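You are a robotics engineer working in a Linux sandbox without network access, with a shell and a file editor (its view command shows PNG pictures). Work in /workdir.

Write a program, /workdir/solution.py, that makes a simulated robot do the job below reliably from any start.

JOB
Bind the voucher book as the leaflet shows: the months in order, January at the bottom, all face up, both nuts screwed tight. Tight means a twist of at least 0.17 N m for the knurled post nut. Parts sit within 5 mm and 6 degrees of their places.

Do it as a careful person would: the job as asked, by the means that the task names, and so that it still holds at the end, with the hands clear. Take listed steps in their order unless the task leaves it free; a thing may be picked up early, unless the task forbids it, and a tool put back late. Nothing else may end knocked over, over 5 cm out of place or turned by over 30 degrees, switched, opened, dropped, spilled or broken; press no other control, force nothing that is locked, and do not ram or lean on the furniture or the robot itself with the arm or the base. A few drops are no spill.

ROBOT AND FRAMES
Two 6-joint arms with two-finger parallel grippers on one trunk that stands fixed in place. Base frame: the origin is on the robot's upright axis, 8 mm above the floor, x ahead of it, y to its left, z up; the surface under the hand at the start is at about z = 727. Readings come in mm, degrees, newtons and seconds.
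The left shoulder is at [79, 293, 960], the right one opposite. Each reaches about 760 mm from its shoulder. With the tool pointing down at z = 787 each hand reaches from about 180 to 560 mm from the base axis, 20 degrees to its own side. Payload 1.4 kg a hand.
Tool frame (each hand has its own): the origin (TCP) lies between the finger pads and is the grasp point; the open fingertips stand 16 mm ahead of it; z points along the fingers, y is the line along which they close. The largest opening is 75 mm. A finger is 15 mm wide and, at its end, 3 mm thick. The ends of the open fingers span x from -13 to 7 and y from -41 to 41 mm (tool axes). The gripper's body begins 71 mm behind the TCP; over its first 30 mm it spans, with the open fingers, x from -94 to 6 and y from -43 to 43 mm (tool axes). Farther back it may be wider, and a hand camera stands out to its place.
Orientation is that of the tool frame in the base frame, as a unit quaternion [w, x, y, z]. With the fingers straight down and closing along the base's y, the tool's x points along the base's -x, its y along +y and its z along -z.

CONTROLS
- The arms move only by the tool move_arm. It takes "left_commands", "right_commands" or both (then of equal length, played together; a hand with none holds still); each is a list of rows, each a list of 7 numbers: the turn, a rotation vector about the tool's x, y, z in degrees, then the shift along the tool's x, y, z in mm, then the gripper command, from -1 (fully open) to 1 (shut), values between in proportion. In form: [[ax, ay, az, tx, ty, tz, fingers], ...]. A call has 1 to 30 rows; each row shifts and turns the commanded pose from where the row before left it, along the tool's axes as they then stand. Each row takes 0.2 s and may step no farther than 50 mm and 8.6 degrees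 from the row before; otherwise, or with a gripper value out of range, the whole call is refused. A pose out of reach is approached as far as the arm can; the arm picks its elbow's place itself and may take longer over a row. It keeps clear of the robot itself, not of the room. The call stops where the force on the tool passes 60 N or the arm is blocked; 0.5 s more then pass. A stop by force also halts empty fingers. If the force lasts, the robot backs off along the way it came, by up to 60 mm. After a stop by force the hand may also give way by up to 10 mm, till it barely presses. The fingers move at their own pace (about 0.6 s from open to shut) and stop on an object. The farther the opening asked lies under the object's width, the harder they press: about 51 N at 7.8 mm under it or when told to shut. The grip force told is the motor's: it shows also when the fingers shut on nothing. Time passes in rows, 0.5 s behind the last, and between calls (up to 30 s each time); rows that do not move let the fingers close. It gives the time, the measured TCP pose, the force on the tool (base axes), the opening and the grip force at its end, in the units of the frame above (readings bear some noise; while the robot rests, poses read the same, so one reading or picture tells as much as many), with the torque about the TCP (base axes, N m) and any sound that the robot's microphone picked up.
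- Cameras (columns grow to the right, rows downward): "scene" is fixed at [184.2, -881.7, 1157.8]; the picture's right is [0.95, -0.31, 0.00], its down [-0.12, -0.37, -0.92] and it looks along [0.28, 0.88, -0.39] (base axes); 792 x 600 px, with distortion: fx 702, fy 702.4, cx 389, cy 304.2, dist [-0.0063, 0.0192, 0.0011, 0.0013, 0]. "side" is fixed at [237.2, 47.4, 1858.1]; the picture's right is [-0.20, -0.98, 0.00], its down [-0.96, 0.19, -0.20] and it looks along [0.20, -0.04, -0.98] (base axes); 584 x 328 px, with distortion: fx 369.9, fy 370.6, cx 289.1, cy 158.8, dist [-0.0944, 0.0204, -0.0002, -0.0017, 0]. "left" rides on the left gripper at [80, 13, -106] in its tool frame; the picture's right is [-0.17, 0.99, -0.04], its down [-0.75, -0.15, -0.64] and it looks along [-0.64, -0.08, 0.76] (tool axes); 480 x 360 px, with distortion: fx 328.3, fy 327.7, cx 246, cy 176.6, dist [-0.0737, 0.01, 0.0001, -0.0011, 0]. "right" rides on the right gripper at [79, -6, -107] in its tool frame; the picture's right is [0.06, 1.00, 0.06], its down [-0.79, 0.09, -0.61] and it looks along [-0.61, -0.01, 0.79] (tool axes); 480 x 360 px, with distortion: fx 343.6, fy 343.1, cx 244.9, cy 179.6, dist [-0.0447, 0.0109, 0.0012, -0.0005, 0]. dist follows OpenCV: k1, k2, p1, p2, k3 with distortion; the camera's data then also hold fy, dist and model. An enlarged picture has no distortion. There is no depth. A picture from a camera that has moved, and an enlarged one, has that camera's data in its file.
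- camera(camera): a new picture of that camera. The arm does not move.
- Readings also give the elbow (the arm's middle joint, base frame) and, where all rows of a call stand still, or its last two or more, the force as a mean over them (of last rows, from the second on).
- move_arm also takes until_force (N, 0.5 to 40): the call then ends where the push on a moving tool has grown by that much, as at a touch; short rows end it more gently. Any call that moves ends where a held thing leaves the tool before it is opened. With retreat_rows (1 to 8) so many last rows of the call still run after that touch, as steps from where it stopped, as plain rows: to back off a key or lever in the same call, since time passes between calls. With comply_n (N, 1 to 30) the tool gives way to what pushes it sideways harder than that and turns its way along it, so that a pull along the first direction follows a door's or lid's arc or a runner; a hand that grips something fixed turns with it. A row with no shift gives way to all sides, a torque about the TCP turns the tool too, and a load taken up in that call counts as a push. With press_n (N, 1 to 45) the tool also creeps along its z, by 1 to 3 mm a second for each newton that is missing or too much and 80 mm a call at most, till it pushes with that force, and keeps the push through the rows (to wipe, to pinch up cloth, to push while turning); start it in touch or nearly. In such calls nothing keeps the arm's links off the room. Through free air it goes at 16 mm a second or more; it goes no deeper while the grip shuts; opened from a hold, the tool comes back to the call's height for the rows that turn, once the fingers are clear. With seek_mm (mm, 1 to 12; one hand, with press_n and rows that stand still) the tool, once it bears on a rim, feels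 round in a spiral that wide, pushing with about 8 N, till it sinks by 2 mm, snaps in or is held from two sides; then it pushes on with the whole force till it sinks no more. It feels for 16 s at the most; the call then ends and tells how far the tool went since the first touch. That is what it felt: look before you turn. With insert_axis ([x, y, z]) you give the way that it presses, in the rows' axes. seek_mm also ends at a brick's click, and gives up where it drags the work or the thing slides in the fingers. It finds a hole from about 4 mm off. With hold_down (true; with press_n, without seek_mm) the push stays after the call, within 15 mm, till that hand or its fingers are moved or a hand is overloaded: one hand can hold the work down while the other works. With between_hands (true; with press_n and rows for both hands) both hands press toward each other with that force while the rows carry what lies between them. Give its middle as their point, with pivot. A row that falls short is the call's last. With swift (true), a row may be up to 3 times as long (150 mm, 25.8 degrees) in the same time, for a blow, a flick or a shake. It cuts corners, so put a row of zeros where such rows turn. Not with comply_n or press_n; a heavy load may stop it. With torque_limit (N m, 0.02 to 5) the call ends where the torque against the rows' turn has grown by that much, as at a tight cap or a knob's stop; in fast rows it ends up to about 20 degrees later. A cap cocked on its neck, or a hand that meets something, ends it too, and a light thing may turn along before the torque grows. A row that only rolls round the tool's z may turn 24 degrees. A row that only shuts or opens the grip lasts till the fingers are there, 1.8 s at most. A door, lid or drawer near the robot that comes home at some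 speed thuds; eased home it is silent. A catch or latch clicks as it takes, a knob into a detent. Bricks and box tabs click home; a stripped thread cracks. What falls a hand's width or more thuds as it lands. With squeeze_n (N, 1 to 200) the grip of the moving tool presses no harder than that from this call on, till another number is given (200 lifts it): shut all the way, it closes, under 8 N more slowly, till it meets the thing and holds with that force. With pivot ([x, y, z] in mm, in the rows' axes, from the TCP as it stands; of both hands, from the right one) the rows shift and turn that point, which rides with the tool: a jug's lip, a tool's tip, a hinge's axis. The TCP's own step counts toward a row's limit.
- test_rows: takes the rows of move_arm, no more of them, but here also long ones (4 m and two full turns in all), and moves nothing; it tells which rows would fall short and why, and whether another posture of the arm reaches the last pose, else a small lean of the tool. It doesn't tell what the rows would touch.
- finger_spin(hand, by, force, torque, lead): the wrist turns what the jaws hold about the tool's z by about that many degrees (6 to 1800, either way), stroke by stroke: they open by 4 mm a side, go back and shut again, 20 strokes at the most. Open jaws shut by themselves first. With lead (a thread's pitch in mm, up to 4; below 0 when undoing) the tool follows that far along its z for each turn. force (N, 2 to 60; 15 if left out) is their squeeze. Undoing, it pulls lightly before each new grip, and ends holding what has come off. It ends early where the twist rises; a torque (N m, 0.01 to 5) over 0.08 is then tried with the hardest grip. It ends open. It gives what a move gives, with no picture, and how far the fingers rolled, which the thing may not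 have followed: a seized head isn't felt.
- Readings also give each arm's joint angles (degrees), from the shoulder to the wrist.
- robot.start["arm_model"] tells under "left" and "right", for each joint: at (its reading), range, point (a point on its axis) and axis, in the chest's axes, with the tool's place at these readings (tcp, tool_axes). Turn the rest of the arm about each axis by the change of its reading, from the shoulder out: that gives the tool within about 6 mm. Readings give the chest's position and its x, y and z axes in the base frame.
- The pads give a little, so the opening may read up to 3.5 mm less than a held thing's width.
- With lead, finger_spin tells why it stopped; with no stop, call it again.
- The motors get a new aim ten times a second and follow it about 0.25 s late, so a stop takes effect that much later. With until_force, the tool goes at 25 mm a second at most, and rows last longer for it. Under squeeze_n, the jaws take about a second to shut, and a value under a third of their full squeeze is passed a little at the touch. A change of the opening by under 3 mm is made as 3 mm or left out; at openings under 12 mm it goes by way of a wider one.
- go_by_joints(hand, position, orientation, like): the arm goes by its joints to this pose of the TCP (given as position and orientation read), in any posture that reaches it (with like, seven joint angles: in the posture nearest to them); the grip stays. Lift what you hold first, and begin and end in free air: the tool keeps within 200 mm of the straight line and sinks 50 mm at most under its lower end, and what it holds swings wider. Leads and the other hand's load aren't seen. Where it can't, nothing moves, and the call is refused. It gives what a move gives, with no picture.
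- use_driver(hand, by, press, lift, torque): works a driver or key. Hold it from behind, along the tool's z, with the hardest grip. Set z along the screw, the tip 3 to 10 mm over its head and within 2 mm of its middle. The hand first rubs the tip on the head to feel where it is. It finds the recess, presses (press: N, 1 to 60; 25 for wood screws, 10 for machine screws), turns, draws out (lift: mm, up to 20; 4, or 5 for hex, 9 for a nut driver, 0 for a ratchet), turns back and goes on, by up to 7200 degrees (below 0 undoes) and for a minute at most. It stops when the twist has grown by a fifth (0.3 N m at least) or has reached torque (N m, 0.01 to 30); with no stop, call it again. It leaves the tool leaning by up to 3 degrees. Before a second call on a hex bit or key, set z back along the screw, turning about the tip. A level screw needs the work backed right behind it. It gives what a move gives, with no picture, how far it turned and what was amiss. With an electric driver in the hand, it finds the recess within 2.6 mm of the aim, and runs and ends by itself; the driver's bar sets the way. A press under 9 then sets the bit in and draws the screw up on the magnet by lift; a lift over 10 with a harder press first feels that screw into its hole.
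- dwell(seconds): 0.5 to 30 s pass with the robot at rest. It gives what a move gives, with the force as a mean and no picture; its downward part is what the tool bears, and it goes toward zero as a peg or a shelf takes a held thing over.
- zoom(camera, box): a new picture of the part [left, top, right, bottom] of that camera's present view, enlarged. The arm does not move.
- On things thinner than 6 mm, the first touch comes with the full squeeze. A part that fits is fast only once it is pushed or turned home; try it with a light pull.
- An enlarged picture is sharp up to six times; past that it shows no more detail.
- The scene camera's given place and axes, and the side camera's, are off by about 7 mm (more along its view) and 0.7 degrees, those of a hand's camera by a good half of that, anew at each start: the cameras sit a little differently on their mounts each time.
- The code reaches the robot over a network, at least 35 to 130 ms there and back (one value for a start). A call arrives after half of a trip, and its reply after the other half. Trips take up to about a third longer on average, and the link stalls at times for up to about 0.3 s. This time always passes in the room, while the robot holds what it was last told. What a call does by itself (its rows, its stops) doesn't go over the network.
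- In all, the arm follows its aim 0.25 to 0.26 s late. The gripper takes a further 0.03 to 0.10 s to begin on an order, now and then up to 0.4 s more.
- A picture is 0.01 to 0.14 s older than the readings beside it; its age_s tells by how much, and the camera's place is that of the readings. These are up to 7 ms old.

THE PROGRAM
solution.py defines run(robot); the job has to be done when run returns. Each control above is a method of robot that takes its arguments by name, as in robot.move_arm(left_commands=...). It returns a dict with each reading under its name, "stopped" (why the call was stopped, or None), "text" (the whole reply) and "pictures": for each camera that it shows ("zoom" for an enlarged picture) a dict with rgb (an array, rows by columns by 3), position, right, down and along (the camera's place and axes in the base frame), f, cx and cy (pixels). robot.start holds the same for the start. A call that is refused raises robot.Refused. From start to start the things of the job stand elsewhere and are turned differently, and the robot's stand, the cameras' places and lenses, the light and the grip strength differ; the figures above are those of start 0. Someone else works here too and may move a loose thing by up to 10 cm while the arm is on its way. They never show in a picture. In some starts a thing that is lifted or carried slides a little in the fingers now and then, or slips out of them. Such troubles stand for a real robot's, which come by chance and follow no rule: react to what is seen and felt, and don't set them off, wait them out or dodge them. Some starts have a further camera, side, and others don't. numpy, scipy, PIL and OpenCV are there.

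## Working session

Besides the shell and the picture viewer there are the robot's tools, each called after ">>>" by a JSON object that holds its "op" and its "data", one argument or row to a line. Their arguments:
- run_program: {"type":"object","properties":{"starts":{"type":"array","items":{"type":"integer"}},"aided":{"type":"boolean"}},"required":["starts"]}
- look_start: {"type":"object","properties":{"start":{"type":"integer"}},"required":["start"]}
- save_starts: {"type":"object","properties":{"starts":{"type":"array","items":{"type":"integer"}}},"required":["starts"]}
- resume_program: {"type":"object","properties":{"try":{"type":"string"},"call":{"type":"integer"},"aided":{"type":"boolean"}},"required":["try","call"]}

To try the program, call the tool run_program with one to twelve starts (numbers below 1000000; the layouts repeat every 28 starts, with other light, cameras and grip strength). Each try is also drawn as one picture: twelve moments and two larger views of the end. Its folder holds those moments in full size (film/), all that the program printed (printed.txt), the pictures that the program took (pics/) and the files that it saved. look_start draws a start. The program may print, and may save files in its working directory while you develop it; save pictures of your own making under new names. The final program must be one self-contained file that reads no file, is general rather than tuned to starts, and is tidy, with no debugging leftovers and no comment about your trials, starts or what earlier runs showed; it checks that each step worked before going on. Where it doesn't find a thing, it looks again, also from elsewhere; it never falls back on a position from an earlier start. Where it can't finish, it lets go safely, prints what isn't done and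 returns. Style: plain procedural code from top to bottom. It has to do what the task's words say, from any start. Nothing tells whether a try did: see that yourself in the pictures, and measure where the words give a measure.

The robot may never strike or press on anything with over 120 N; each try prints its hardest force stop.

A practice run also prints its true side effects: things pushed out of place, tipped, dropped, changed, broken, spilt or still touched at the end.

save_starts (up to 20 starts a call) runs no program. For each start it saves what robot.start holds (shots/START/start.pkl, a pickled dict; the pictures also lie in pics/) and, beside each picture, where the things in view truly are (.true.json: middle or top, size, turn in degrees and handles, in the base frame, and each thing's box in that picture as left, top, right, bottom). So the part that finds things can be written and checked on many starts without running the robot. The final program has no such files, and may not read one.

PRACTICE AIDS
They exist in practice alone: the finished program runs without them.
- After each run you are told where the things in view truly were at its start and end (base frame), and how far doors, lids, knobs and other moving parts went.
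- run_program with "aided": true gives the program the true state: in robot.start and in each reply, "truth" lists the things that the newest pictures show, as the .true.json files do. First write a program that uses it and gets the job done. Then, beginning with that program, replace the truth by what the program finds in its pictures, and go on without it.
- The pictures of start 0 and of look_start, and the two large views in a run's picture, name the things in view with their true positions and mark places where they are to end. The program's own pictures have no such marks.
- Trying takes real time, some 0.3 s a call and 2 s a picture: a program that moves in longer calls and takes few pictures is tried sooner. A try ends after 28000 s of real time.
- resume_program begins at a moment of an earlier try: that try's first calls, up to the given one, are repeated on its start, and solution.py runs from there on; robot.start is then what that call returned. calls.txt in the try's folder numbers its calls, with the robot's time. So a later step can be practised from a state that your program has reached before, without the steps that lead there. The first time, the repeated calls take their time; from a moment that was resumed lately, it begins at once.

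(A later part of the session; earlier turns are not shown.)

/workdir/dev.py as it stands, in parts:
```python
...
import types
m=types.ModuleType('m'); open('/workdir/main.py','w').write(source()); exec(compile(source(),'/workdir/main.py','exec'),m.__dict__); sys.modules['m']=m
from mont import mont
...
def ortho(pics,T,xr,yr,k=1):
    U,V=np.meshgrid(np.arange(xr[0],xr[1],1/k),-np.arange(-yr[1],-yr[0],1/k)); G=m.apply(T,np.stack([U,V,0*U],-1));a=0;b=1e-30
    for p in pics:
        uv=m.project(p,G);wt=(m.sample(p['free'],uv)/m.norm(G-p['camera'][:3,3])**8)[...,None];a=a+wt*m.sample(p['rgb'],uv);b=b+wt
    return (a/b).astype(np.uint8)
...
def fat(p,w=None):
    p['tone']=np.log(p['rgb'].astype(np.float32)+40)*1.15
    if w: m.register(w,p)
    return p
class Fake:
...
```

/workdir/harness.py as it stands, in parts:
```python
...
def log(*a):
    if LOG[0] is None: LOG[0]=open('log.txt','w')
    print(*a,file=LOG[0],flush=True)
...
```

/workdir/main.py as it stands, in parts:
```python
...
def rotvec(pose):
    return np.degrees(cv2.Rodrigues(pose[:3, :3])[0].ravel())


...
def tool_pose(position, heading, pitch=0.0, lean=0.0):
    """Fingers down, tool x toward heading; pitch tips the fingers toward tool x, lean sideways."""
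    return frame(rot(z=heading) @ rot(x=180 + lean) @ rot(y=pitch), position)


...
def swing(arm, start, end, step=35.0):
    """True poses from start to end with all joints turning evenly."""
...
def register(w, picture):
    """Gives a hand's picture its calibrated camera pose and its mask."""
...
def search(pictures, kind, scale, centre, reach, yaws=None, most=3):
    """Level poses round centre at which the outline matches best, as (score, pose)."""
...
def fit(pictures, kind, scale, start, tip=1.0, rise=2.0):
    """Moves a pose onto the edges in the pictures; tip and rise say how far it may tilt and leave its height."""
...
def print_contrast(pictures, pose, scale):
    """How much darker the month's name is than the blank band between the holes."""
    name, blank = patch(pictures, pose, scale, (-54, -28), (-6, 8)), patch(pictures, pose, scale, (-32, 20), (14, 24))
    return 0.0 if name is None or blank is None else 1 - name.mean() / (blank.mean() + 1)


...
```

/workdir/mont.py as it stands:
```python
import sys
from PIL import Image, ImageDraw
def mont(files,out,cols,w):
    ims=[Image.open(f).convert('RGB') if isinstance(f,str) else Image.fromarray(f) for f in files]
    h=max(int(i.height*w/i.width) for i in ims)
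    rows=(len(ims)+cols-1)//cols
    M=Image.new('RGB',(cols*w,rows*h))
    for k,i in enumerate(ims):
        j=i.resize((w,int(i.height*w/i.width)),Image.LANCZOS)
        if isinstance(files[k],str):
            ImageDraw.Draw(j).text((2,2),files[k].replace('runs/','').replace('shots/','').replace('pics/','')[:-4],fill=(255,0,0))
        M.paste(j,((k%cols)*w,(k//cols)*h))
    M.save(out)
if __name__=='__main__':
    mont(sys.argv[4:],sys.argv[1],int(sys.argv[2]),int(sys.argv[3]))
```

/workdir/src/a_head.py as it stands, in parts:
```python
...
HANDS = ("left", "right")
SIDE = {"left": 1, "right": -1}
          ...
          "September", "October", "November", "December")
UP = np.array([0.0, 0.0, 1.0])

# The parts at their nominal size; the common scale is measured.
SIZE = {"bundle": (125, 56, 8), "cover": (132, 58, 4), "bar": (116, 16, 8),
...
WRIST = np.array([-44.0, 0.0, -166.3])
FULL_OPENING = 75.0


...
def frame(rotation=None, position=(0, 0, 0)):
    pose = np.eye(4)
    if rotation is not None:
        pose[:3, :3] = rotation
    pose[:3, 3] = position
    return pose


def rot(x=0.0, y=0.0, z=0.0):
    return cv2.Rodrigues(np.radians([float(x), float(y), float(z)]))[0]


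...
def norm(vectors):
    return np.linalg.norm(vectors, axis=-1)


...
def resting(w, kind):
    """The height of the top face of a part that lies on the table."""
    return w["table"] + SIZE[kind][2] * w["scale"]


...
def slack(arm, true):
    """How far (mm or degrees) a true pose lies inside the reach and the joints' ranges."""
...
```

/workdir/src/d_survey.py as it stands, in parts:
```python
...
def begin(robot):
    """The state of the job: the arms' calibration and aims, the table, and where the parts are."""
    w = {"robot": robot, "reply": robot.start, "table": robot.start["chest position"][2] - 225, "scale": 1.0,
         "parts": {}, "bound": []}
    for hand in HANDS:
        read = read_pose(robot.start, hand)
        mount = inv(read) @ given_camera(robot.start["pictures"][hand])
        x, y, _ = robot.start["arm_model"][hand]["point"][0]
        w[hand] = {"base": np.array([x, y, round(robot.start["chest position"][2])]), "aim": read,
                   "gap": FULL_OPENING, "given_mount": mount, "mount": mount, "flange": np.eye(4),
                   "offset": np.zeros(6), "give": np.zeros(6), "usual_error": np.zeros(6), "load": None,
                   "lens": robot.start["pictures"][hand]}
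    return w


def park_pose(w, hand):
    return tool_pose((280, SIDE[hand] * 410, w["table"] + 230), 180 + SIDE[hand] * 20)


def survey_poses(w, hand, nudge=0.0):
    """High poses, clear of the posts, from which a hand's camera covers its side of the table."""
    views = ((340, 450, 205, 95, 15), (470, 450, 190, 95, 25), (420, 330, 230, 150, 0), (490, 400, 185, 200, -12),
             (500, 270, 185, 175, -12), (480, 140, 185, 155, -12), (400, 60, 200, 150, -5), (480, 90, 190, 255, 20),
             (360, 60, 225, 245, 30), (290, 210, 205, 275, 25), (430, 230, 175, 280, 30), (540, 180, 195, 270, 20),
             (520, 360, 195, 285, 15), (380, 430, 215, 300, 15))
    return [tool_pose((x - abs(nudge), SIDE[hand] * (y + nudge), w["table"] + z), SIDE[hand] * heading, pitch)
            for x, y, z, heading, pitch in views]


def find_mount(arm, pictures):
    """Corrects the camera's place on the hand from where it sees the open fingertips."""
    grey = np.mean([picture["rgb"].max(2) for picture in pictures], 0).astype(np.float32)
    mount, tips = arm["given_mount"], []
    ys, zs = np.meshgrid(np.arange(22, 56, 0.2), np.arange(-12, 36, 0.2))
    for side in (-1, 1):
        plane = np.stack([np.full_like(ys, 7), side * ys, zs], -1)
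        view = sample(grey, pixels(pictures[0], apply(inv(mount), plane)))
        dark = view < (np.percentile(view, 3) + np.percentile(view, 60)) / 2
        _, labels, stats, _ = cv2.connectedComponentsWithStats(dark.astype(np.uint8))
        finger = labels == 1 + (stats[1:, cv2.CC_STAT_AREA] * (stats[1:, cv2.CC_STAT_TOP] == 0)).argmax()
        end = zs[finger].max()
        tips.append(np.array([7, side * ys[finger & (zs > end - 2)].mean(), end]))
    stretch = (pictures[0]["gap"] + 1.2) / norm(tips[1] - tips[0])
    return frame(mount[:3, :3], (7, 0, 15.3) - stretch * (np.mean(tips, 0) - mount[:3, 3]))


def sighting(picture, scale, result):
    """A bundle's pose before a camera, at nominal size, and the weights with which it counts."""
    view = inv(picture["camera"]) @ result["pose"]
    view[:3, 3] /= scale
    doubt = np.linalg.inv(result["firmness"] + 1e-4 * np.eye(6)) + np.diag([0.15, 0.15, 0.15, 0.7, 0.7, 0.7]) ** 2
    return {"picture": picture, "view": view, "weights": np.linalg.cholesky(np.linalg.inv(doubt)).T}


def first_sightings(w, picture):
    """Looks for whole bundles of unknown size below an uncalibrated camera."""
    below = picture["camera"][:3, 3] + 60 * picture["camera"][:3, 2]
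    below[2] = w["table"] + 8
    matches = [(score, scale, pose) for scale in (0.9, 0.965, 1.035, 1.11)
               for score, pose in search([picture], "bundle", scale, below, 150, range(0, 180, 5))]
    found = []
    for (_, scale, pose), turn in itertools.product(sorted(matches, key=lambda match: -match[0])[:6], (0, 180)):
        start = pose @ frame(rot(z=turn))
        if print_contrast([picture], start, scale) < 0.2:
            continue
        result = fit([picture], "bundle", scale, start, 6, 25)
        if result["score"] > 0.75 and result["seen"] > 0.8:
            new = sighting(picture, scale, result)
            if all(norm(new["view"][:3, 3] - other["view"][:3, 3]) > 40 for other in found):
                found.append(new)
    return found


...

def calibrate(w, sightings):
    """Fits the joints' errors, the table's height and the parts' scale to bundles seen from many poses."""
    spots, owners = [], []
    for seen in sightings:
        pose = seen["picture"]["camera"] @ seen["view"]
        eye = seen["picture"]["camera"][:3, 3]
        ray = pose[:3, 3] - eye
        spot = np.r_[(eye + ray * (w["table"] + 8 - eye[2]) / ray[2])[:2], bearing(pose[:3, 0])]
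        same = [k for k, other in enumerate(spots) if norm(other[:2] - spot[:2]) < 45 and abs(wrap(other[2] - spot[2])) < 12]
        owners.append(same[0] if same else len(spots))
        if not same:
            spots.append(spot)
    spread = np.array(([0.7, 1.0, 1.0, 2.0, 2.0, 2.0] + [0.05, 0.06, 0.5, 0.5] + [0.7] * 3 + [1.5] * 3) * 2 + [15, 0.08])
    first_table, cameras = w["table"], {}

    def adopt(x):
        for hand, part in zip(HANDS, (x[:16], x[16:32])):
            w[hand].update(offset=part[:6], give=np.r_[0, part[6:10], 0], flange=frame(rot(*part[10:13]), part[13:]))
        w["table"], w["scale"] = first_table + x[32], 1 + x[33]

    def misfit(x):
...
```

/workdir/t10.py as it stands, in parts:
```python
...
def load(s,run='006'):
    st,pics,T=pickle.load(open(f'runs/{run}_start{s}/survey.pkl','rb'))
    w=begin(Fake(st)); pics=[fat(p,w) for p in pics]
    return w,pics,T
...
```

View /workdir/v/a.jpg

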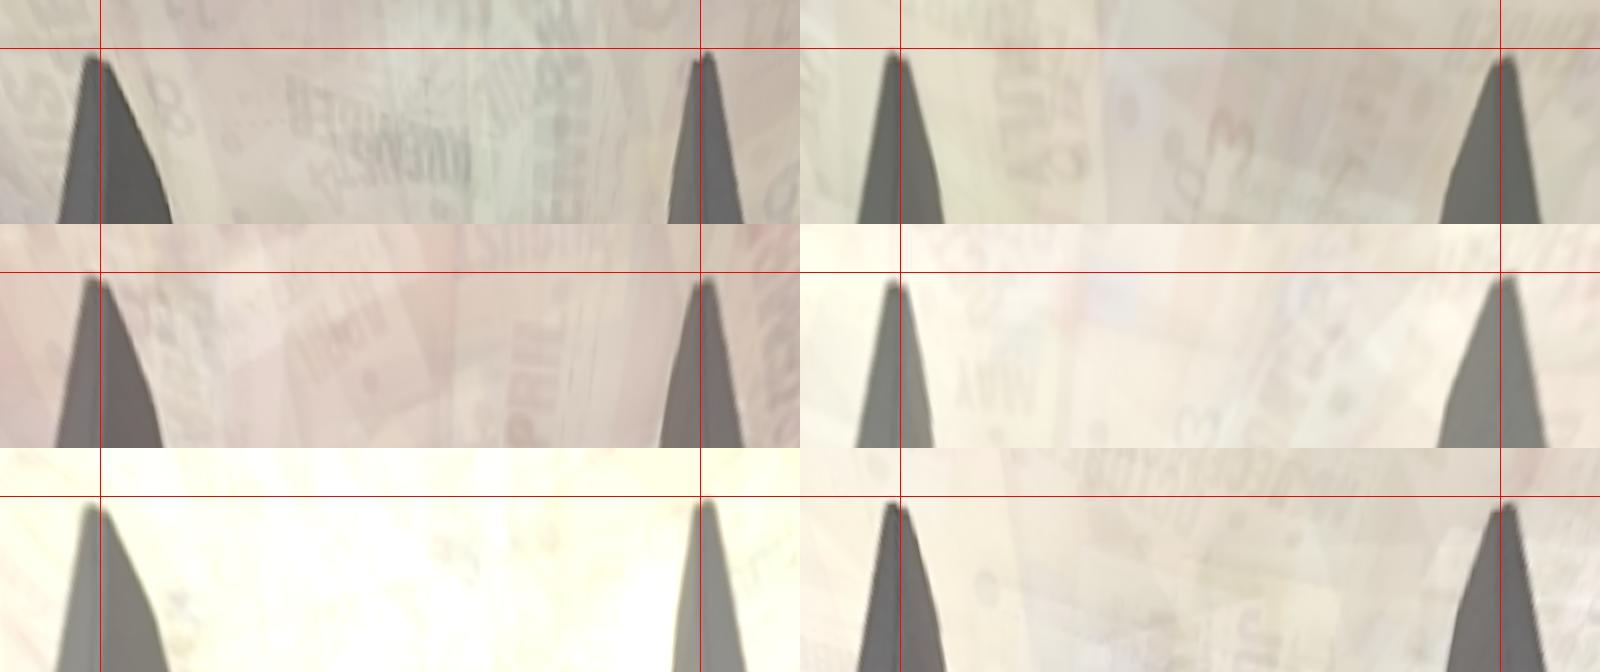

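```bash
cd /workdir && python3 - <<'E'
s=open('src/d_survey.py').read()
s=s.replace('["gap"] + 1.2)','["gap"] + 3.3)')
i=s.index('    views = (');j=s.index('def find_mount')
s=s[:i]+'''    views = ((340, 450, 205, 95, 15, 0), (500, 450, 190, 95, 20, -15), (420, 330, 230, 150, 0, 0),
             (490, 400, 185, 200, -12, 0), (500, 250, 185, 175, -12, 0), (480, 120, 185, 155, -12, 0),
             (500, 130, 190, 85, 25, -12), (440, 20, 190, 75, 15, -5), (390, 30, 190, 150, -5, 0),
             (420, -70, 195, 245, 38, 12), (450, 90, 190, 255, 20, 0), (590, 110, 200, 258, 25, 22),
             (290, 210, 205, 265, 25, 0), (430, 230, 180, 280, 30, 0), (610, 260, 195, 275, 20, 24),
             (580, 420, 195, 285, 15, 20), (400, 400, 215, 290, 15, 0))
    side = SIDE[hand]
    return [tool_pose((x - abs(nudge), side * (y + nudge), w["table"] + z), side * heading, pitch, side * lean)
            for x, y, z, heading, pitch, lean in views]


'''+s[j:]
s=s.replace('''[0.7, 1.0, 1.0, 2.0, 2.0, 2.0] + [0.05, 0.06, 0.5, 0.5] + [0.7] * 3 + [1.5] * 3''','''[1.0, 0.7, 0.7, 2.0, 2.0, 2.0] + [0.03, 0.03, 0.25, 0.4] + [0.6] * 3 + [0.8] * 3''')
s=s.replace('give=np.r_[0, part[6:10], 0]','give=USUAL_GIVE + np.r_[0, part[6:10], 0]').replace('"give": np.zeros(6)','"give": USUAL_GIVE')
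s=s.replace('''            w[hand].update(offset=part[:6], give=USUAL_GIVE + np.r_[0, part[6:10], 0], flange''','''            w[hand].update(offset=part[:6], give=USUAL_GIVE + np.r_[0, part[6:10], 0],
                           flange''')
open('src/d_survey.py','w').write(s)
s=open('src/a_head.py').read()
s=s.replace('FULL_OPENING = 75.0\n','USUAL_GIVE = np.array([0, 0.04, 0.02, 0.45, 1.1, 0])\nFULL_OPENING = 75.0\n')
open('src/a_head.py','w').write(s)
E
cat > t9.py <<'E'
from dev import *
from m import *
w=begin(Fake(pickle.load(open('shots/0/start.pkl','rb'))))
for h in HANDS[:1]:
    P=[w[h]['aim'],park_pose(w,h)]+survey_poses(w,h)+[park_pose(w,h)]
    print([round(slack(w[h],p)) for p in P]);print([round(min(x[2,3] for x in swing(w[h],a,b))-735) for a,b in zip(P,P[1:])],[len(swing(w[h],a,b)) for a,b in zip(P,P[1:])])
E
python3 t9.py; export OMP_NUM_THREADS=1; python3 t10.py 0 1 2 > o1.txt 2>&1 & python3 t10.py 4 7 12 > o2.txt 2>&1; wait; cat o1.txt o2.txt | grep -v "ok;"
cat > t12.py <<'E'
from t10 import *
ims=[]
for s in (0,4,7,12):
    _,pics,T=load(s); w=pickle.load(open(f'runs/006_start{s}/w.pkl','rb'))
    for p in pics: register(w,p)
    ims.append(ortho(pics,frame(rot(z=-90),(0,0,w['table']+8)),(-650,550),(120,900),.8))
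mont(ims,'v/a.jpg',2,960)
E
python3 t12.py
```

```text
[16, 14, 19, 25, 7, 23, 23, 20, 1, -4, 12, 20, 17, 21, 23, 24, 28, 28, 15, 14]
[213, 205, 190, 191, 185, 185, 185, 179, 189, 190, 177, 189, 191, 205, 180, 182, 195, 199, 216] [10, 16, 5, 9, 8, 5, 4, 13, 4, 13, 15, 5, 5, 12, 5, 6, 5, 6, 16]
start 0 727.0 1.0
left mount [1.04 4.56 0.39]
right mount [ 1.48 -1.77 -1.18]
16 [726.27  99.87   0.3   16.75]
65 12 [725.89 100.29   0.44  43.81]
66 15 [726.34 100.33   0.39  61.21]
[ 1.85  0.75  0.66  2.85  0.81 -0.86] [0.   0.05 0.02 0.53 0.65 0.  ] [-0.13 -0.94 -0.12] [-0.04  0.09  0.72]
[ 2.15  1.04  0.44 -2.32 -0.32  2.09] [0.   0.05 0.02 0.28 1.23 0.  ] [ 0.34 -0.88  0.11] [-0.23  0.14 -0.11]
start 1 734.0 0.946236559139785
left mount [-4.31 -3.86  3.01]
right mount [ 6.09 -4.08 -4.98]
21 [732.14  94.92   0.39  16.61]
80 9 [731.17  94.92   0.44  41.48]
80 13 [731.18  94.84   0.41  60.03]
[-0.19 -0.31 -0.08  1.5   2.28 -0.57] [0.   0.   0.02 0.39 1.03 0.  ] [ 0.15  0.03 -0.29] [-0.31  0.57  0.49]
[-0.02  0.65  0.71 -0.51  1.39 -0.75] [0.   0.05 0.02 0.41 1.46 0.  ] [ 0.38  0.66 -0.19] [-1.11  0.29  0.25]
start 2 743.0 0.992831541218638
left mount [-3.71  4.6   5.47]
right mount [ 2.7  -5.26  2.14]
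10 [741.98 100.08   0.36  17.41]
43 10 [736.3  100.29   0.4   38.97]
69 13 [738.49 100.05   0.46  59.07]
[-0.36  0.39  0.41 -1.6   0.46  1.39] [0.   0.04 0.01 0.23 1.26 0.  ] [-0.27  0.12  0.06] [-0.43  0.14 -0.19]
[-0.2   0.81  1.13 -1.68 -0.16  4.12] [0.   0.03 0.02 0.21 0.89 0.  ] [ 0.36 -0.41  0.21] [-0.37  0.11  0.45]
start 4 742.0 0.9283154121863799
left mount [-1.62  1.43 -3.58]
right mount [0.09 0.94 3.66]
13 [736.47  93.59   0.25  15.14]
72 12 [739.79  92.68   0.38  41.87]
77 12 [740.26  92.7    0.38  57.92]
[-1.39  0.19 -0.43 -3.1  -0.58 -1.32] [0.   0.05 0.   0.1  1.65 0.  ] [0.23 0.38 0.04] [-1.37 -0.37 -0.41]
[-1.55  0.49  0.6  -0.35 -0.92  3.06] [0.   0.03 0.02 0.33 1.33 0.  ] [-0.2  -0.11  0.33] [-1.21 -0.25 -0.05]
start 7 730.0 1.0
left mount [7.09 4.81 0.12]
right mount [ 1.76 -2.25  2.73]
13 [732.88  98.07   0.28  15.8 ]
31 15 [724.03  99.34   0.53  38.79]
52 13 [722.37 100.49   0.56  56.06]
[ 2.05 -0.02  0.54 -2.84  0.27  1.69] [0.   0.02 0.02 0.4  0.93 0.  ] [-0.26  0.18  0.11] [-0.89  0.08  0.97]
[ 1.07  0.79  1.83 -7.47  1.31 -0.17] [0.   0.04 0.02 0.06 1.03 0.  ] [-0.2  -0.26 -0.41] [0.46 1.01 0.4 ]
start 12 727.0 1.0788530465949822
left mount [ 2.44  7.57 -3.03]
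right mount [ 6.22 -0.46  1.45]
13 [726.92 107.3    0.34  16.04]
55 9 [721.84 108.8    0.43  38.39]
67 15 [721.29 108.47   0.5   58.05]
[-1.67  0.1   0.47 -2.19  0.57 -0.2 ] [0.   0.01 0.02 0.3  0.82 0.  ] [-0.38  0.   -0.03] [-0.31  0.02  0.15]
[ 0.12 -0.09  0.45  0.88 -3.62 -2.17] [0.   0.02 0.02 0.46 1.23 0.  ] [ 0.04  0.49 -0.02] [-0.45 -0.36  0.83]
```

View /workdir/v/a.jpg

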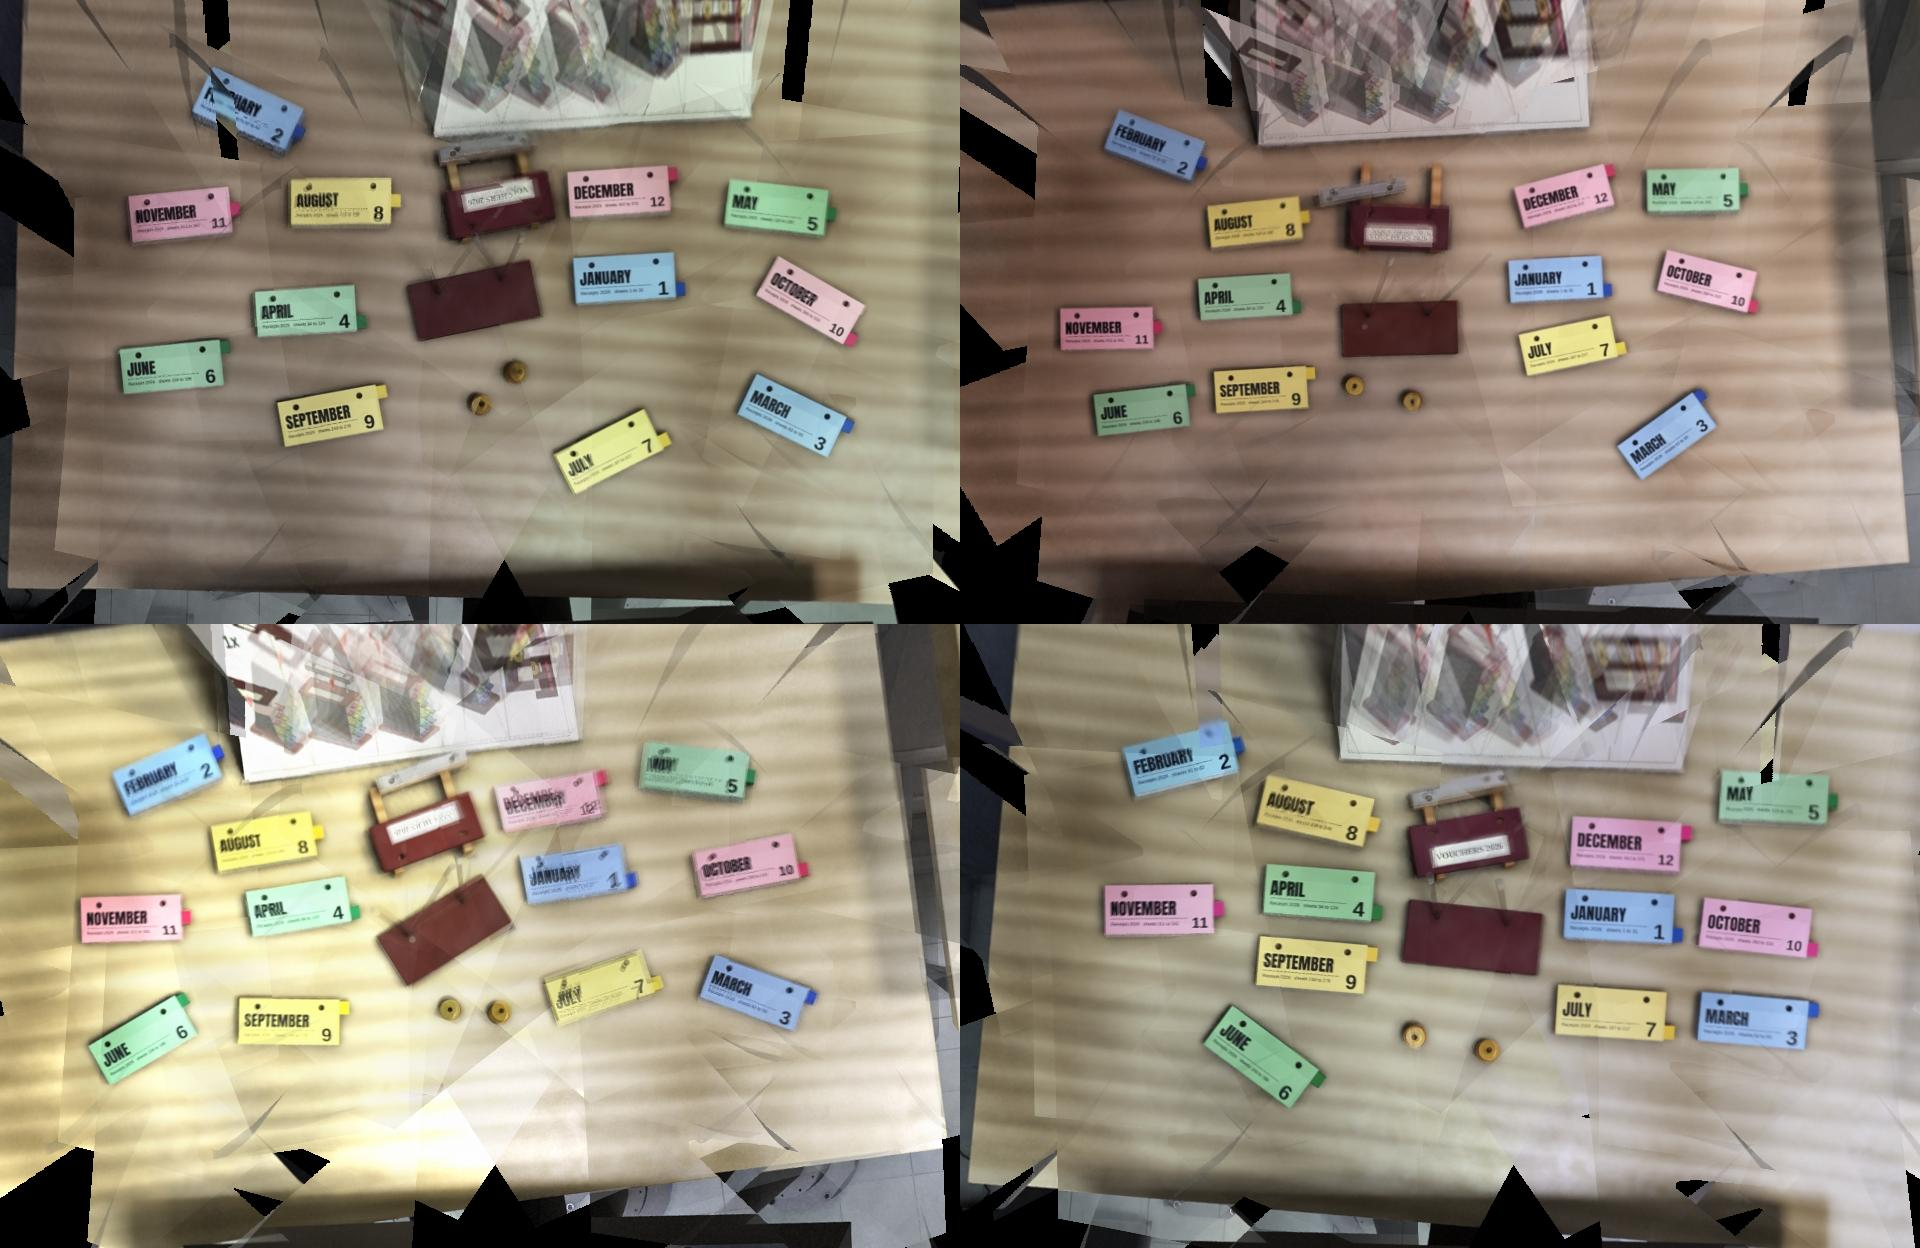

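```bash
cd /workdir && python3 - <<'E'
s=open('src/d_survey.py').read()
s=s.replace("(500, 130, 190, 85, 25, -12), (440, 20, 190, 75, 15, -5)","(510, 130, 190, 85, 25, -22), (440, 30, 190, 75, 15, -16)").replace("(420, 330, 230, 150, 0, 0)","(420, 330, 230, 150, -4, 0)")
i=s.index('def first_sightings');j=s.index('def calibrate')
s=s[:i]+'''def sightings_in(w, picture, scales, reach):
    """The bundles that one picture shows, with the camera's pose known only roughly."""
    eye, ray = picture["camera"][:3, 3], picture["camera"][:3, :3] @ (0, -0.15, 1)
    below = eye + ray * (resting(w, "bundle") - eye[2]) / ray[2]
    matches = [(score, scale, pose) for scale in scales
               for score, pose in search([picture], "bundle", scale, below, reach, range(0, 180, 5), 5)]
    found = []
    for _, scale, pose in sorted(matches, key=lambda match: -match[0])[:8]:
        pose = max(pose, pose @ HALF_TURN, key=lambda turned: print_contrast([picture], turned, scale))
        result = fit([picture], "bundle", scale, pose, 6, 25)
        if 0.4 < result["score"] < 0.9:
            result = fit([picture], "bundle", scale, result["pose"], 6, 25)
        if result["score"] > 0.8 and result["seen"] > 0.6 and print_contrast([picture], result["pose"], scale) > 0.2:
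            new = sighting(picture, scale, result)
            if all(norm(new["view"][:3, 3] - other["view"][:3, 3]) > 40 for other in found):
                found.append(new)
    return found


'''+s[j:]
s+='''def adjust(w, pictures):
    """Calibrates both arms from the survey's pictures, coarsely first."""
    for hand in HANDS:
        w[hand]["mount"] = find_mount(w[hand], [picture for picture in pictures if picture["hand"] == hand])
    for factors, reach, steep in (((0.9, 0.965, 1.035, 1.11), 150, 0.85), ((0.97, 1.03), 170, 0.8), ((1,), 210, 0)):
        sightings = [seen for picture in pictures if -register(w, picture)["camera"][2, 2] > steep
                     for seen in sightings_in(w, picture, w["scale"] * np.array(factors), reach)]
        if len(sightings) < 6:
            return False
        r = calibrate(w, sightings)
        log(len(sightings), np.array([w["table"], w["scale"] * 100, np.median(abs(r)), np.percentile(abs(r), 95)]))
    for picture in pictures:
        register(w, picture)
    return True


'''
open('src/d_survey.py','w').write(s)
s=open('src/a_head.py').read()
s=s.replace('UP = np.array([0.0, 0.0, 1.0])\n','UP = np.array([0.0, 0.0, 1.0])\nHALF_TURN = np.diag([-1.0, -1.0, 1.0, 1.0])\n')
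open('src/a_head.py','w').write(s)
s=open('dev.py').read()
s=s.replace("sys.modules['m']=m","sys.modules['m']=m; m.log=print")
open('dev.py','w').write(s)
open('harness.py','a').write('m.log=log\n')
E
python3 t9.py
```

```text
[16, 14, 19, 25, 11, 23, 23, 20, 18, 16, 12, 20, 17, 21, 23, 24, 28, 28, 15, 14]
[213, 205, 190, 192, 185, 185, 185, 176, 189, 184, 177, 189, 191, 205, 180, 182, 195, 199, 216] [10, 16, 5, 9, 8, 5, 4, 11, 4, 11, 15, 5, 5, 12, 5, 6, 5, 6, 16]
```

>>> {"op": "run_program", "data": {
  "starts": [0,4,7,12],
  "aided": true
}}

```text
start 0: the program ran to its end; ended at 101 s after 72 calls; force stops 0; side effects: none; picture: runs/007_start0/film.png
truly, at the start (base frame, mm): voucher book back middle [532.0, 39.0, 789.0], turned -81.0 degrees; january receipt bundle middle [549.0, -152.0, 731.0], turned -89.0 degrees; february receipt bundle middle [784.0, 309.0, 731.0], turned -117.0 degrees; march receipt bundle middle [374.0, -357.0, 731.0], turned -118.0 degrees; april receipt bundle middle [525.0, 247.0, 731.0], turned -89.0 degrees; may receipt bundle middle [635.0, -344.0, 731.0], turned -99.0 degrees; june receipt bundle middle [460.0, 419.0, 731.0], turned -87.0 degrees; july receipt bundle middle [333.0, -126.0, 731.0], turned -65.0 degrees; august receipt bundle middle [661.0, 198.0, 731.0], turned -92.0 degrees; september receipt bundle middle [392.0, 225.0, 731.0], turned -82.0 degrees; october receipt bundle middle [515.0, -381.0, 731.0], turned -122.0 degrees; november receipt bundle middle [652.0, 400.0, 731.0], turned -86.0 degrees; december receipt bundle middle [656.0, -147.0, 731.0], turned -88.0 degrees; voucher book cover middle [644.0, 3.0, 741.0], turned 98.0 degrees; clamp bar middle [711.0, 19.0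, 743.0], turned -85.0 degrees; knurled post nut middle [400.0, 37.0, 734.0], turned -120.0 degrees
truly, at the end (base frame, mm): voucher book back middle [532.0, 39.0, 789.0], turned -81.0 degrees; january receipt bundle middle [549.0, -152.0, 731.0], turned -89.0 degrees; february receipt bundle middle [784.0, 309.0, 731.0], turned -117.0 degrees; march receipt bundle middle [374.0, -357.0, 731.0], turned -118.0 degrees; april receipt bundle middle [525.0, 247.0, 731.0], turned -89.0 degrees; may receipt bundle middle [635.0, -344.0, 731.0], turned -99.0 degrees; june receipt bundle middle [460.0, 419.0, 731.0], turned -87.0 degrees; july receipt bundle middle [333.0, -126.0, 731.0], turned -65.0 degrees; august receipt bundle middle [661.0, 198.0, 731.0], turned -92.0 degrees; september receipt bundle middle [392.0, 225.0, 731.0], turned -82.0 degrees; october receipt bundle middle [515.0, -381.0, 731.0], turned -122.0 degrees; november receipt bundle middle [652.0, 400.0, 731.0], turned -86.0 degrees; december receipt bundle middle [656.0, -147.0, 731.0], turned -88.0 degrees; voucher book cover middle [644.0, 3.0, 741.0], turned 98.0 degrees; clamp bar middle [711.0, 19.0, 743.0], turned -85.0 degrees; knurled post nut middle [400.0, 37.0, 734.0], turned -120.0 degrees

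start 4: the program ran to its end; ended at 94 s after 72 calls; force stops 0; side effects: none; picture: runs/007_start4/film.png
truly, at the start (base frame, mm): voucher book back middle [481.0, 113.0, 799.0], turned -87.0 degrees; january receipt bundle middle [549.0, -80.0, 746.0], turned -85.0 degrees; february receipt bundle middle [705.0, 427.0, 746.0], turned -109.0 degrees; march receipt bundle middle [355.0, -225.0, 746.0], turned -52.0 degrees; april receipt bundle middle [517.0, 306.0, 746.0], turned -85.0 degrees; may receipt bundle middle [667.0, -248.0, 746.0], turned -87.0 degrees; june receipt bundle middle [368.0, 431.0, 746.0], turned -82.0 degrees; july receipt bundle middle [463.0, -100.0, 746.0], turned -76.0 degrees; august receipt bundle middle [609.0, 296.0, 746.0], turned -82.0 degrees; september receipt bundle middle [401.0, 282.0, 746.0], turned -85.0 degrees; october receipt bundle middle [553.0, -268.0, 746.0], turned -102.0 degrees; november receipt bundle middle [473.0, 478.0, 746.0], turned -87.0 degrees; december receipt bundle middle [649.0, -86.0, 746.0], turned -73.0 degrees; voucher book cover middle [604.0, 118.0, 756.0], turned -90.0 degrees; clamp bar middle [646.0, 166.0, 758.0], turned -79.0 degrees; knurled post nut middle [390.0, 95.0, 748.0], turned -108.0 degrees
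truly, at the end (base frame, mm): voucher book back middle [481.0, 113.0, 799.0], turned -87.0 degrees; january receipt bundle middle [549.0, -80.0, 746.0], turned -85.0 degrees; february receipt bundle middle [705.0, 427.0, 746.0], turned -109.0 degrees; march receipt bundle middle [355.0, -225.0, 746.0], turned -52.0 degrees; april receipt bundle middle [517.0, 306.0, 746.0], turned -85.0 degrees; may receipt bundle middle [667.0, -248.0, 746.0], turned -87.0 degrees; june receipt bundle middle [368.0, 431.0, 746.0], turned -82.0 degrees; july receipt bundle middle [463.0, -100.0, 746.0], turned -76.0 degrees; august receipt bundle middle [609.0, 296.0, 746.0], turned -82.0 degrees; september receipt bundle middle [401.0, 282.0, 746.0], turned -85.0 degrees; october receipt bundle middle [553.0, -268.0, 746.0], turned -102.0 degrees; november receipt bundle middle [473.0, 478.0, 746.0], turned -87.0 degrees; december receipt bundle middle [649.0, -86.0, 746.0], turned -73.0 degrees; voucher book cover middle [604.0, 118.0, 756.0], turned -90.0 degrees; clamp bar middle [646.0, 166.0, 758.0], turned -79.0 degrees; knurled post nut middle [390.0, 95.0, 748.0], turned -108.0 degrees

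start 7: the program ran to its end; ended at 92 s after 72 calls; force stops 0; side effects: none; picture: runs/007_start7/film.png
truly, at the start (base frame, mm): voucher book back middle [535.0, 57.0, 791.0], turned -82.0 degrees; january receipt bundle middle [569.0, -100.0, 734.0], turned -85.0 degrees; february receipt bundle middle [709.0, 413.0, 734.0], turned -69.0 degrees; march receipt bundle middle [420.0, -309.0, 734.0], turned -111.0 degrees; april receipt bundle middle [536.0, 267.0, 734.0], turned -83.0 degrees; may receipt bundle middle [682.0, -269.0, 734.0], turned -57.0 degrees; june receipt bundle middle [379.0, 456.0, 734.0], turned -62.0 degrees; july receipt bundle middle [427.0, -116.0, 734.0], turned -73.0 degrees; august receipt bundle middle [623.0, 295.0, 734.0], turned -83.0 degrees; september receipt bundle middle [399.0, 272.0, 734.0], turned -93.0 degrees; october receipt bundle middle [577.0, -302.0, 734.0], turned -81.0 degrees; november receipt bundle middle [536.0, 465.0, 734.0], turned -91.0 degrees; december receipt bundle middle [681.0, -89.0, 734.0], turned -84.0 degrees; voucher book cover middle [632.0, 103.0, 744.0], turned 90.0 degrees; clamp bar middle [710.0, 83.0, 740.0], turned 100.0 degrees; knurled post nut middle [397.0, 13.0, 737.0], turned -75.0 degrees
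truly, at the end (base frame, mm): voucher book back middle [535.0, 57.0, 791.0], turned -82.0 degrees; january receipt bundle middle [569.0, -100.0, 734.0], turned -85.0 degrees; february receipt bundle middle [709.0, 413.0, 734.0], turned -69.0 degrees; march receipt bundle middle [420.0, -309.0, 734.0], turned -111.0 degrees; april receipt bundle middle [536.0, 267.0, 734.0], turned -83.0 degrees; may receipt bundle middle [682.0, -269.0, 734.0], turned -57.0 degrees; june receipt bundle middle [379.0, 456.0, 734.0], turned -62.0 degrees; july receipt bundle middle [427.0, -116.0, 734.0], turned -73.0 degrees; august receipt bundle middle [623.0, 295.0, 734.0], turned -83.0 degrees; september receipt bundle middle [399.0, 272.0, 734.0], turned -93.0 degrees; october receipt bundle middle [577.0, -302.0, 734.0], turned -81.0 degrees; november receipt bundle middle [536.0, 465.0, 734.0], turned -91.0 degrees; december receipt bundle middle [681.0, -89.0, 734.0], turned -84.0 degrees; voucher book cover middle [632.0, 103.0, 744.0], turned 90.0 degrees; clamp bar middle [710.0, 83.0, 740.0], turned 100.0 degrees; knurled post nut middle [397.0, 13.0, 737.0], turned -75.0 degrees

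start 12: the program ran to its end; ended at 95 s after 72 calls; force stops 0; side effects: none; picture: runs/007_start12/film.png
truly, at the start (base frame, mm): voucher book back middle [511.0, 22.0, 793.0], turned -95.0 degrees; january receipt bundle middle [539.0, -162.0, 731.0], turned -92.0 degrees; february receipt bundle middle [721.0, 389.0, 731.0], turned -75.0 degrees; march receipt bundle middle [415.0, -332.0, 731.0], turned -94.0 degrees; april receipt bundle middle [561.0, 212.0, 731.0], turned -93.0 degrees; may receipt bundle middle [692.0, -352.0, 731.0], turned -92.0 degrees; june receipt bundle middle [357.0, 276.0, 731.0], turned -125.0 degrees; july receipt bundle middle [419.0, -154.0, 731.0], turned -93.0 degrees; august receipt bundle middle [665.0, 219.0, 731.0], turned -102.0 degrees; september receipt bundle middle [471.0, 218.0, 731.0], turned -93.0 degrees; october receipt bundle middle [531.0, -332.0, 731.0], turned -95.0 degrees; november receipt bundle middle [533.0, 410.0, 731.0], turned -88.0 degrees; december receipt bundle middle [630.0, -168.0, 731.0], turned -92.0 degrees; voucher book cover middle [624.0, 30.0, 740.0], turned -79.0 degrees; clamp bar middle [686.0, 42.0, 742.0], turned -77.0 degrees; knurled post nut middle [386.0, 90.0, 734.0], turned -103.0 degrees
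truly, at the end (base frame, mm): voucher book back middle [511.0, 22.0, 793.0], turned -95.0 degrees; january receipt bundle middle [539.0, -162.0, 731.0], turned -92.0 degrees; february receipt bundle middle [721.0, 389.0, 731.0], turned -75.0 degrees; march receipt bundle middle [415.0, -332.0, 731.0], turned -94.0 degrees; april receipt bundle middle [561.0, 212.0, 731.0], turned -93.0 degrees; may receipt bundle middle [692.0, -352.0, 731.0], turned -92.0 degrees; june receipt bundle middle [357.0, 276.0, 731.0], turned -125.0 degrees; july receipt bundle middle [419.0, -154.0, 731.0], turned -93.0 degrees; august receipt bundle middle [665.0, 219.0, 731.0], turned -102.0 degrees; september receipt bundle middle [471.0, 218.0, 731.0], turned -93.0 degrees; october receipt bundle middle [531.0, -332.0, 731.0], turned -95.0 degrees; november receipt bundle middle [533.0, 410.0, 731.0], turned -88.0 degrees; december receipt bundle middle [630.0, -168.0, 731.0], turned -92.0 degrees; voucher book cover middle [624.0, 30.0, 740.0], turned -79.0 degrees; clamp bar middle [686.0, 42.0, 742.0], turned -77.0 degrees; knurled post nut middle [386.0, 90.0, 734.0], turned -103.0 degrees
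```

```bash
cd /workdir && cat > t10.py <<'E'
from dev import *
from m import *
def load(s,run='007',cal=False):
    st,pics,T=pickle.load(open(f'runs/{run}_start{s}/survey.pkl','rb'))
    w=pickle.load(open(f'runs/{run}_start{s}/w.pkl','rb')) if cal else begin(Fake(st)); pics=[fat(p,w) for p in pics]
    return w,pics,T
if __name__=='__main__':
  for s in map(int,sys.argv[1:]):
    w,pics,T=load(s); t=time.time(); print('start',s,T['table'],T['scale'])
    adjust(w,pics); print(time.time()-t)
    for h in HANDS: print(w[h]['offset'],w[h]['give'],rotvec(w[h]['flange']),w[h]['flange'][:3,3])
    del w['robot']; pickle.dump(w,open(f'runs/007_start{s}/w.pkl','wb'))
E
export OMP_NUM_THREADS=1; python3 t10.py 0 4 > o1.txt 2>&1 & python3 t10.py 7 12 > o2.txt 2>&1; wait; cat o1.txt o2.txt
```

```text
start 0 727.0 1.0
22 [725.45  99.67   0.41   1.48]
30 [723.64  99.86   0.52   2.87]
56 [725.22  99.6    0.59   2.68]
79.53873467445374
[ 1.62  0.6   1.24  2.25  0.8  -1.01] [0.   0.06 0.01 0.38 0.93 0.  ] [-0.16 -0.96  0.15] [-0.21 -0.57 -0.05]
[ 2.21  1.19  0.71 -2.29 -0.37  2.36] [0.   0.07 0.02 0.57 0.72 0.  ] [ 0.4  -1.01 -0.12] [-1.1   0.77  0.3 ]
start 4 742.0 0.9283154121863799
31 [738.01  93.     0.52   4.4 ]
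36 [742.52  92.06   0.42   1.7 ]
73 [740.5   92.5    0.5    1.78]
78.81545519828796
[-1.36  1.01  0.21 -3.07 -0.58 -1.36] [ 0.    0.1   0.   -0.02  1.05  0.  ] [0.26 0.21 0.02] [-1.69 -0.33 -0.33]
[-1.23  0.82  0.68 -0.21 -1.    3.28] [0.   0.05 0.02 0.41 0.82 0.  ] [-0.26 -0.19  0.17] [-1.86  0.14  0.45]
start 7 730.0 0.982078853046595
20 [725.57  98.29   0.32   2.01]
22 [727.02  98.15   0.36   1.96]
55 [726.4   97.8    0.6    3.58]
72.02186965942383
[ 0.87  0.43  1.1  -2.97  0.53  1.85] [0.   0.03 0.02 0.5  1.36 0.  ] [-0.16  0.1   0.06] [-1.14  0.2  -0.29]
[ 1.16  3.06  2.54 -6.59  1.15 -0.78] [ 0.    0.18  0.02 -0.45  1.12  0.  ] [-0.28 -0.27 -0.2 ] [-1.34  0.3   0.2 ]
start 12 727.0 1.0788530465949822
26 [720.13 108.68   0.49   3.92]
27 [718.87 109.19   0.44   1.86]
56 [720.52 108.52   0.51   2.05]
78.06956672668457
[-1.67  0.42  0.56 -2.03  0.62 -0.31] [0.   0.05 0.01 0.08 0.67 0.  ] [-0.35 -0.09  0.1 ] [-0.21 -0.3   0.4 ]
[ 0.12  0.07  0.69  0.84 -3.65 -1.75] [0.   0.03 0.02 0.31 0.91 0.  ] [ 0.13  0.47 -0.31] [-0.06  0.36  0.91]
```

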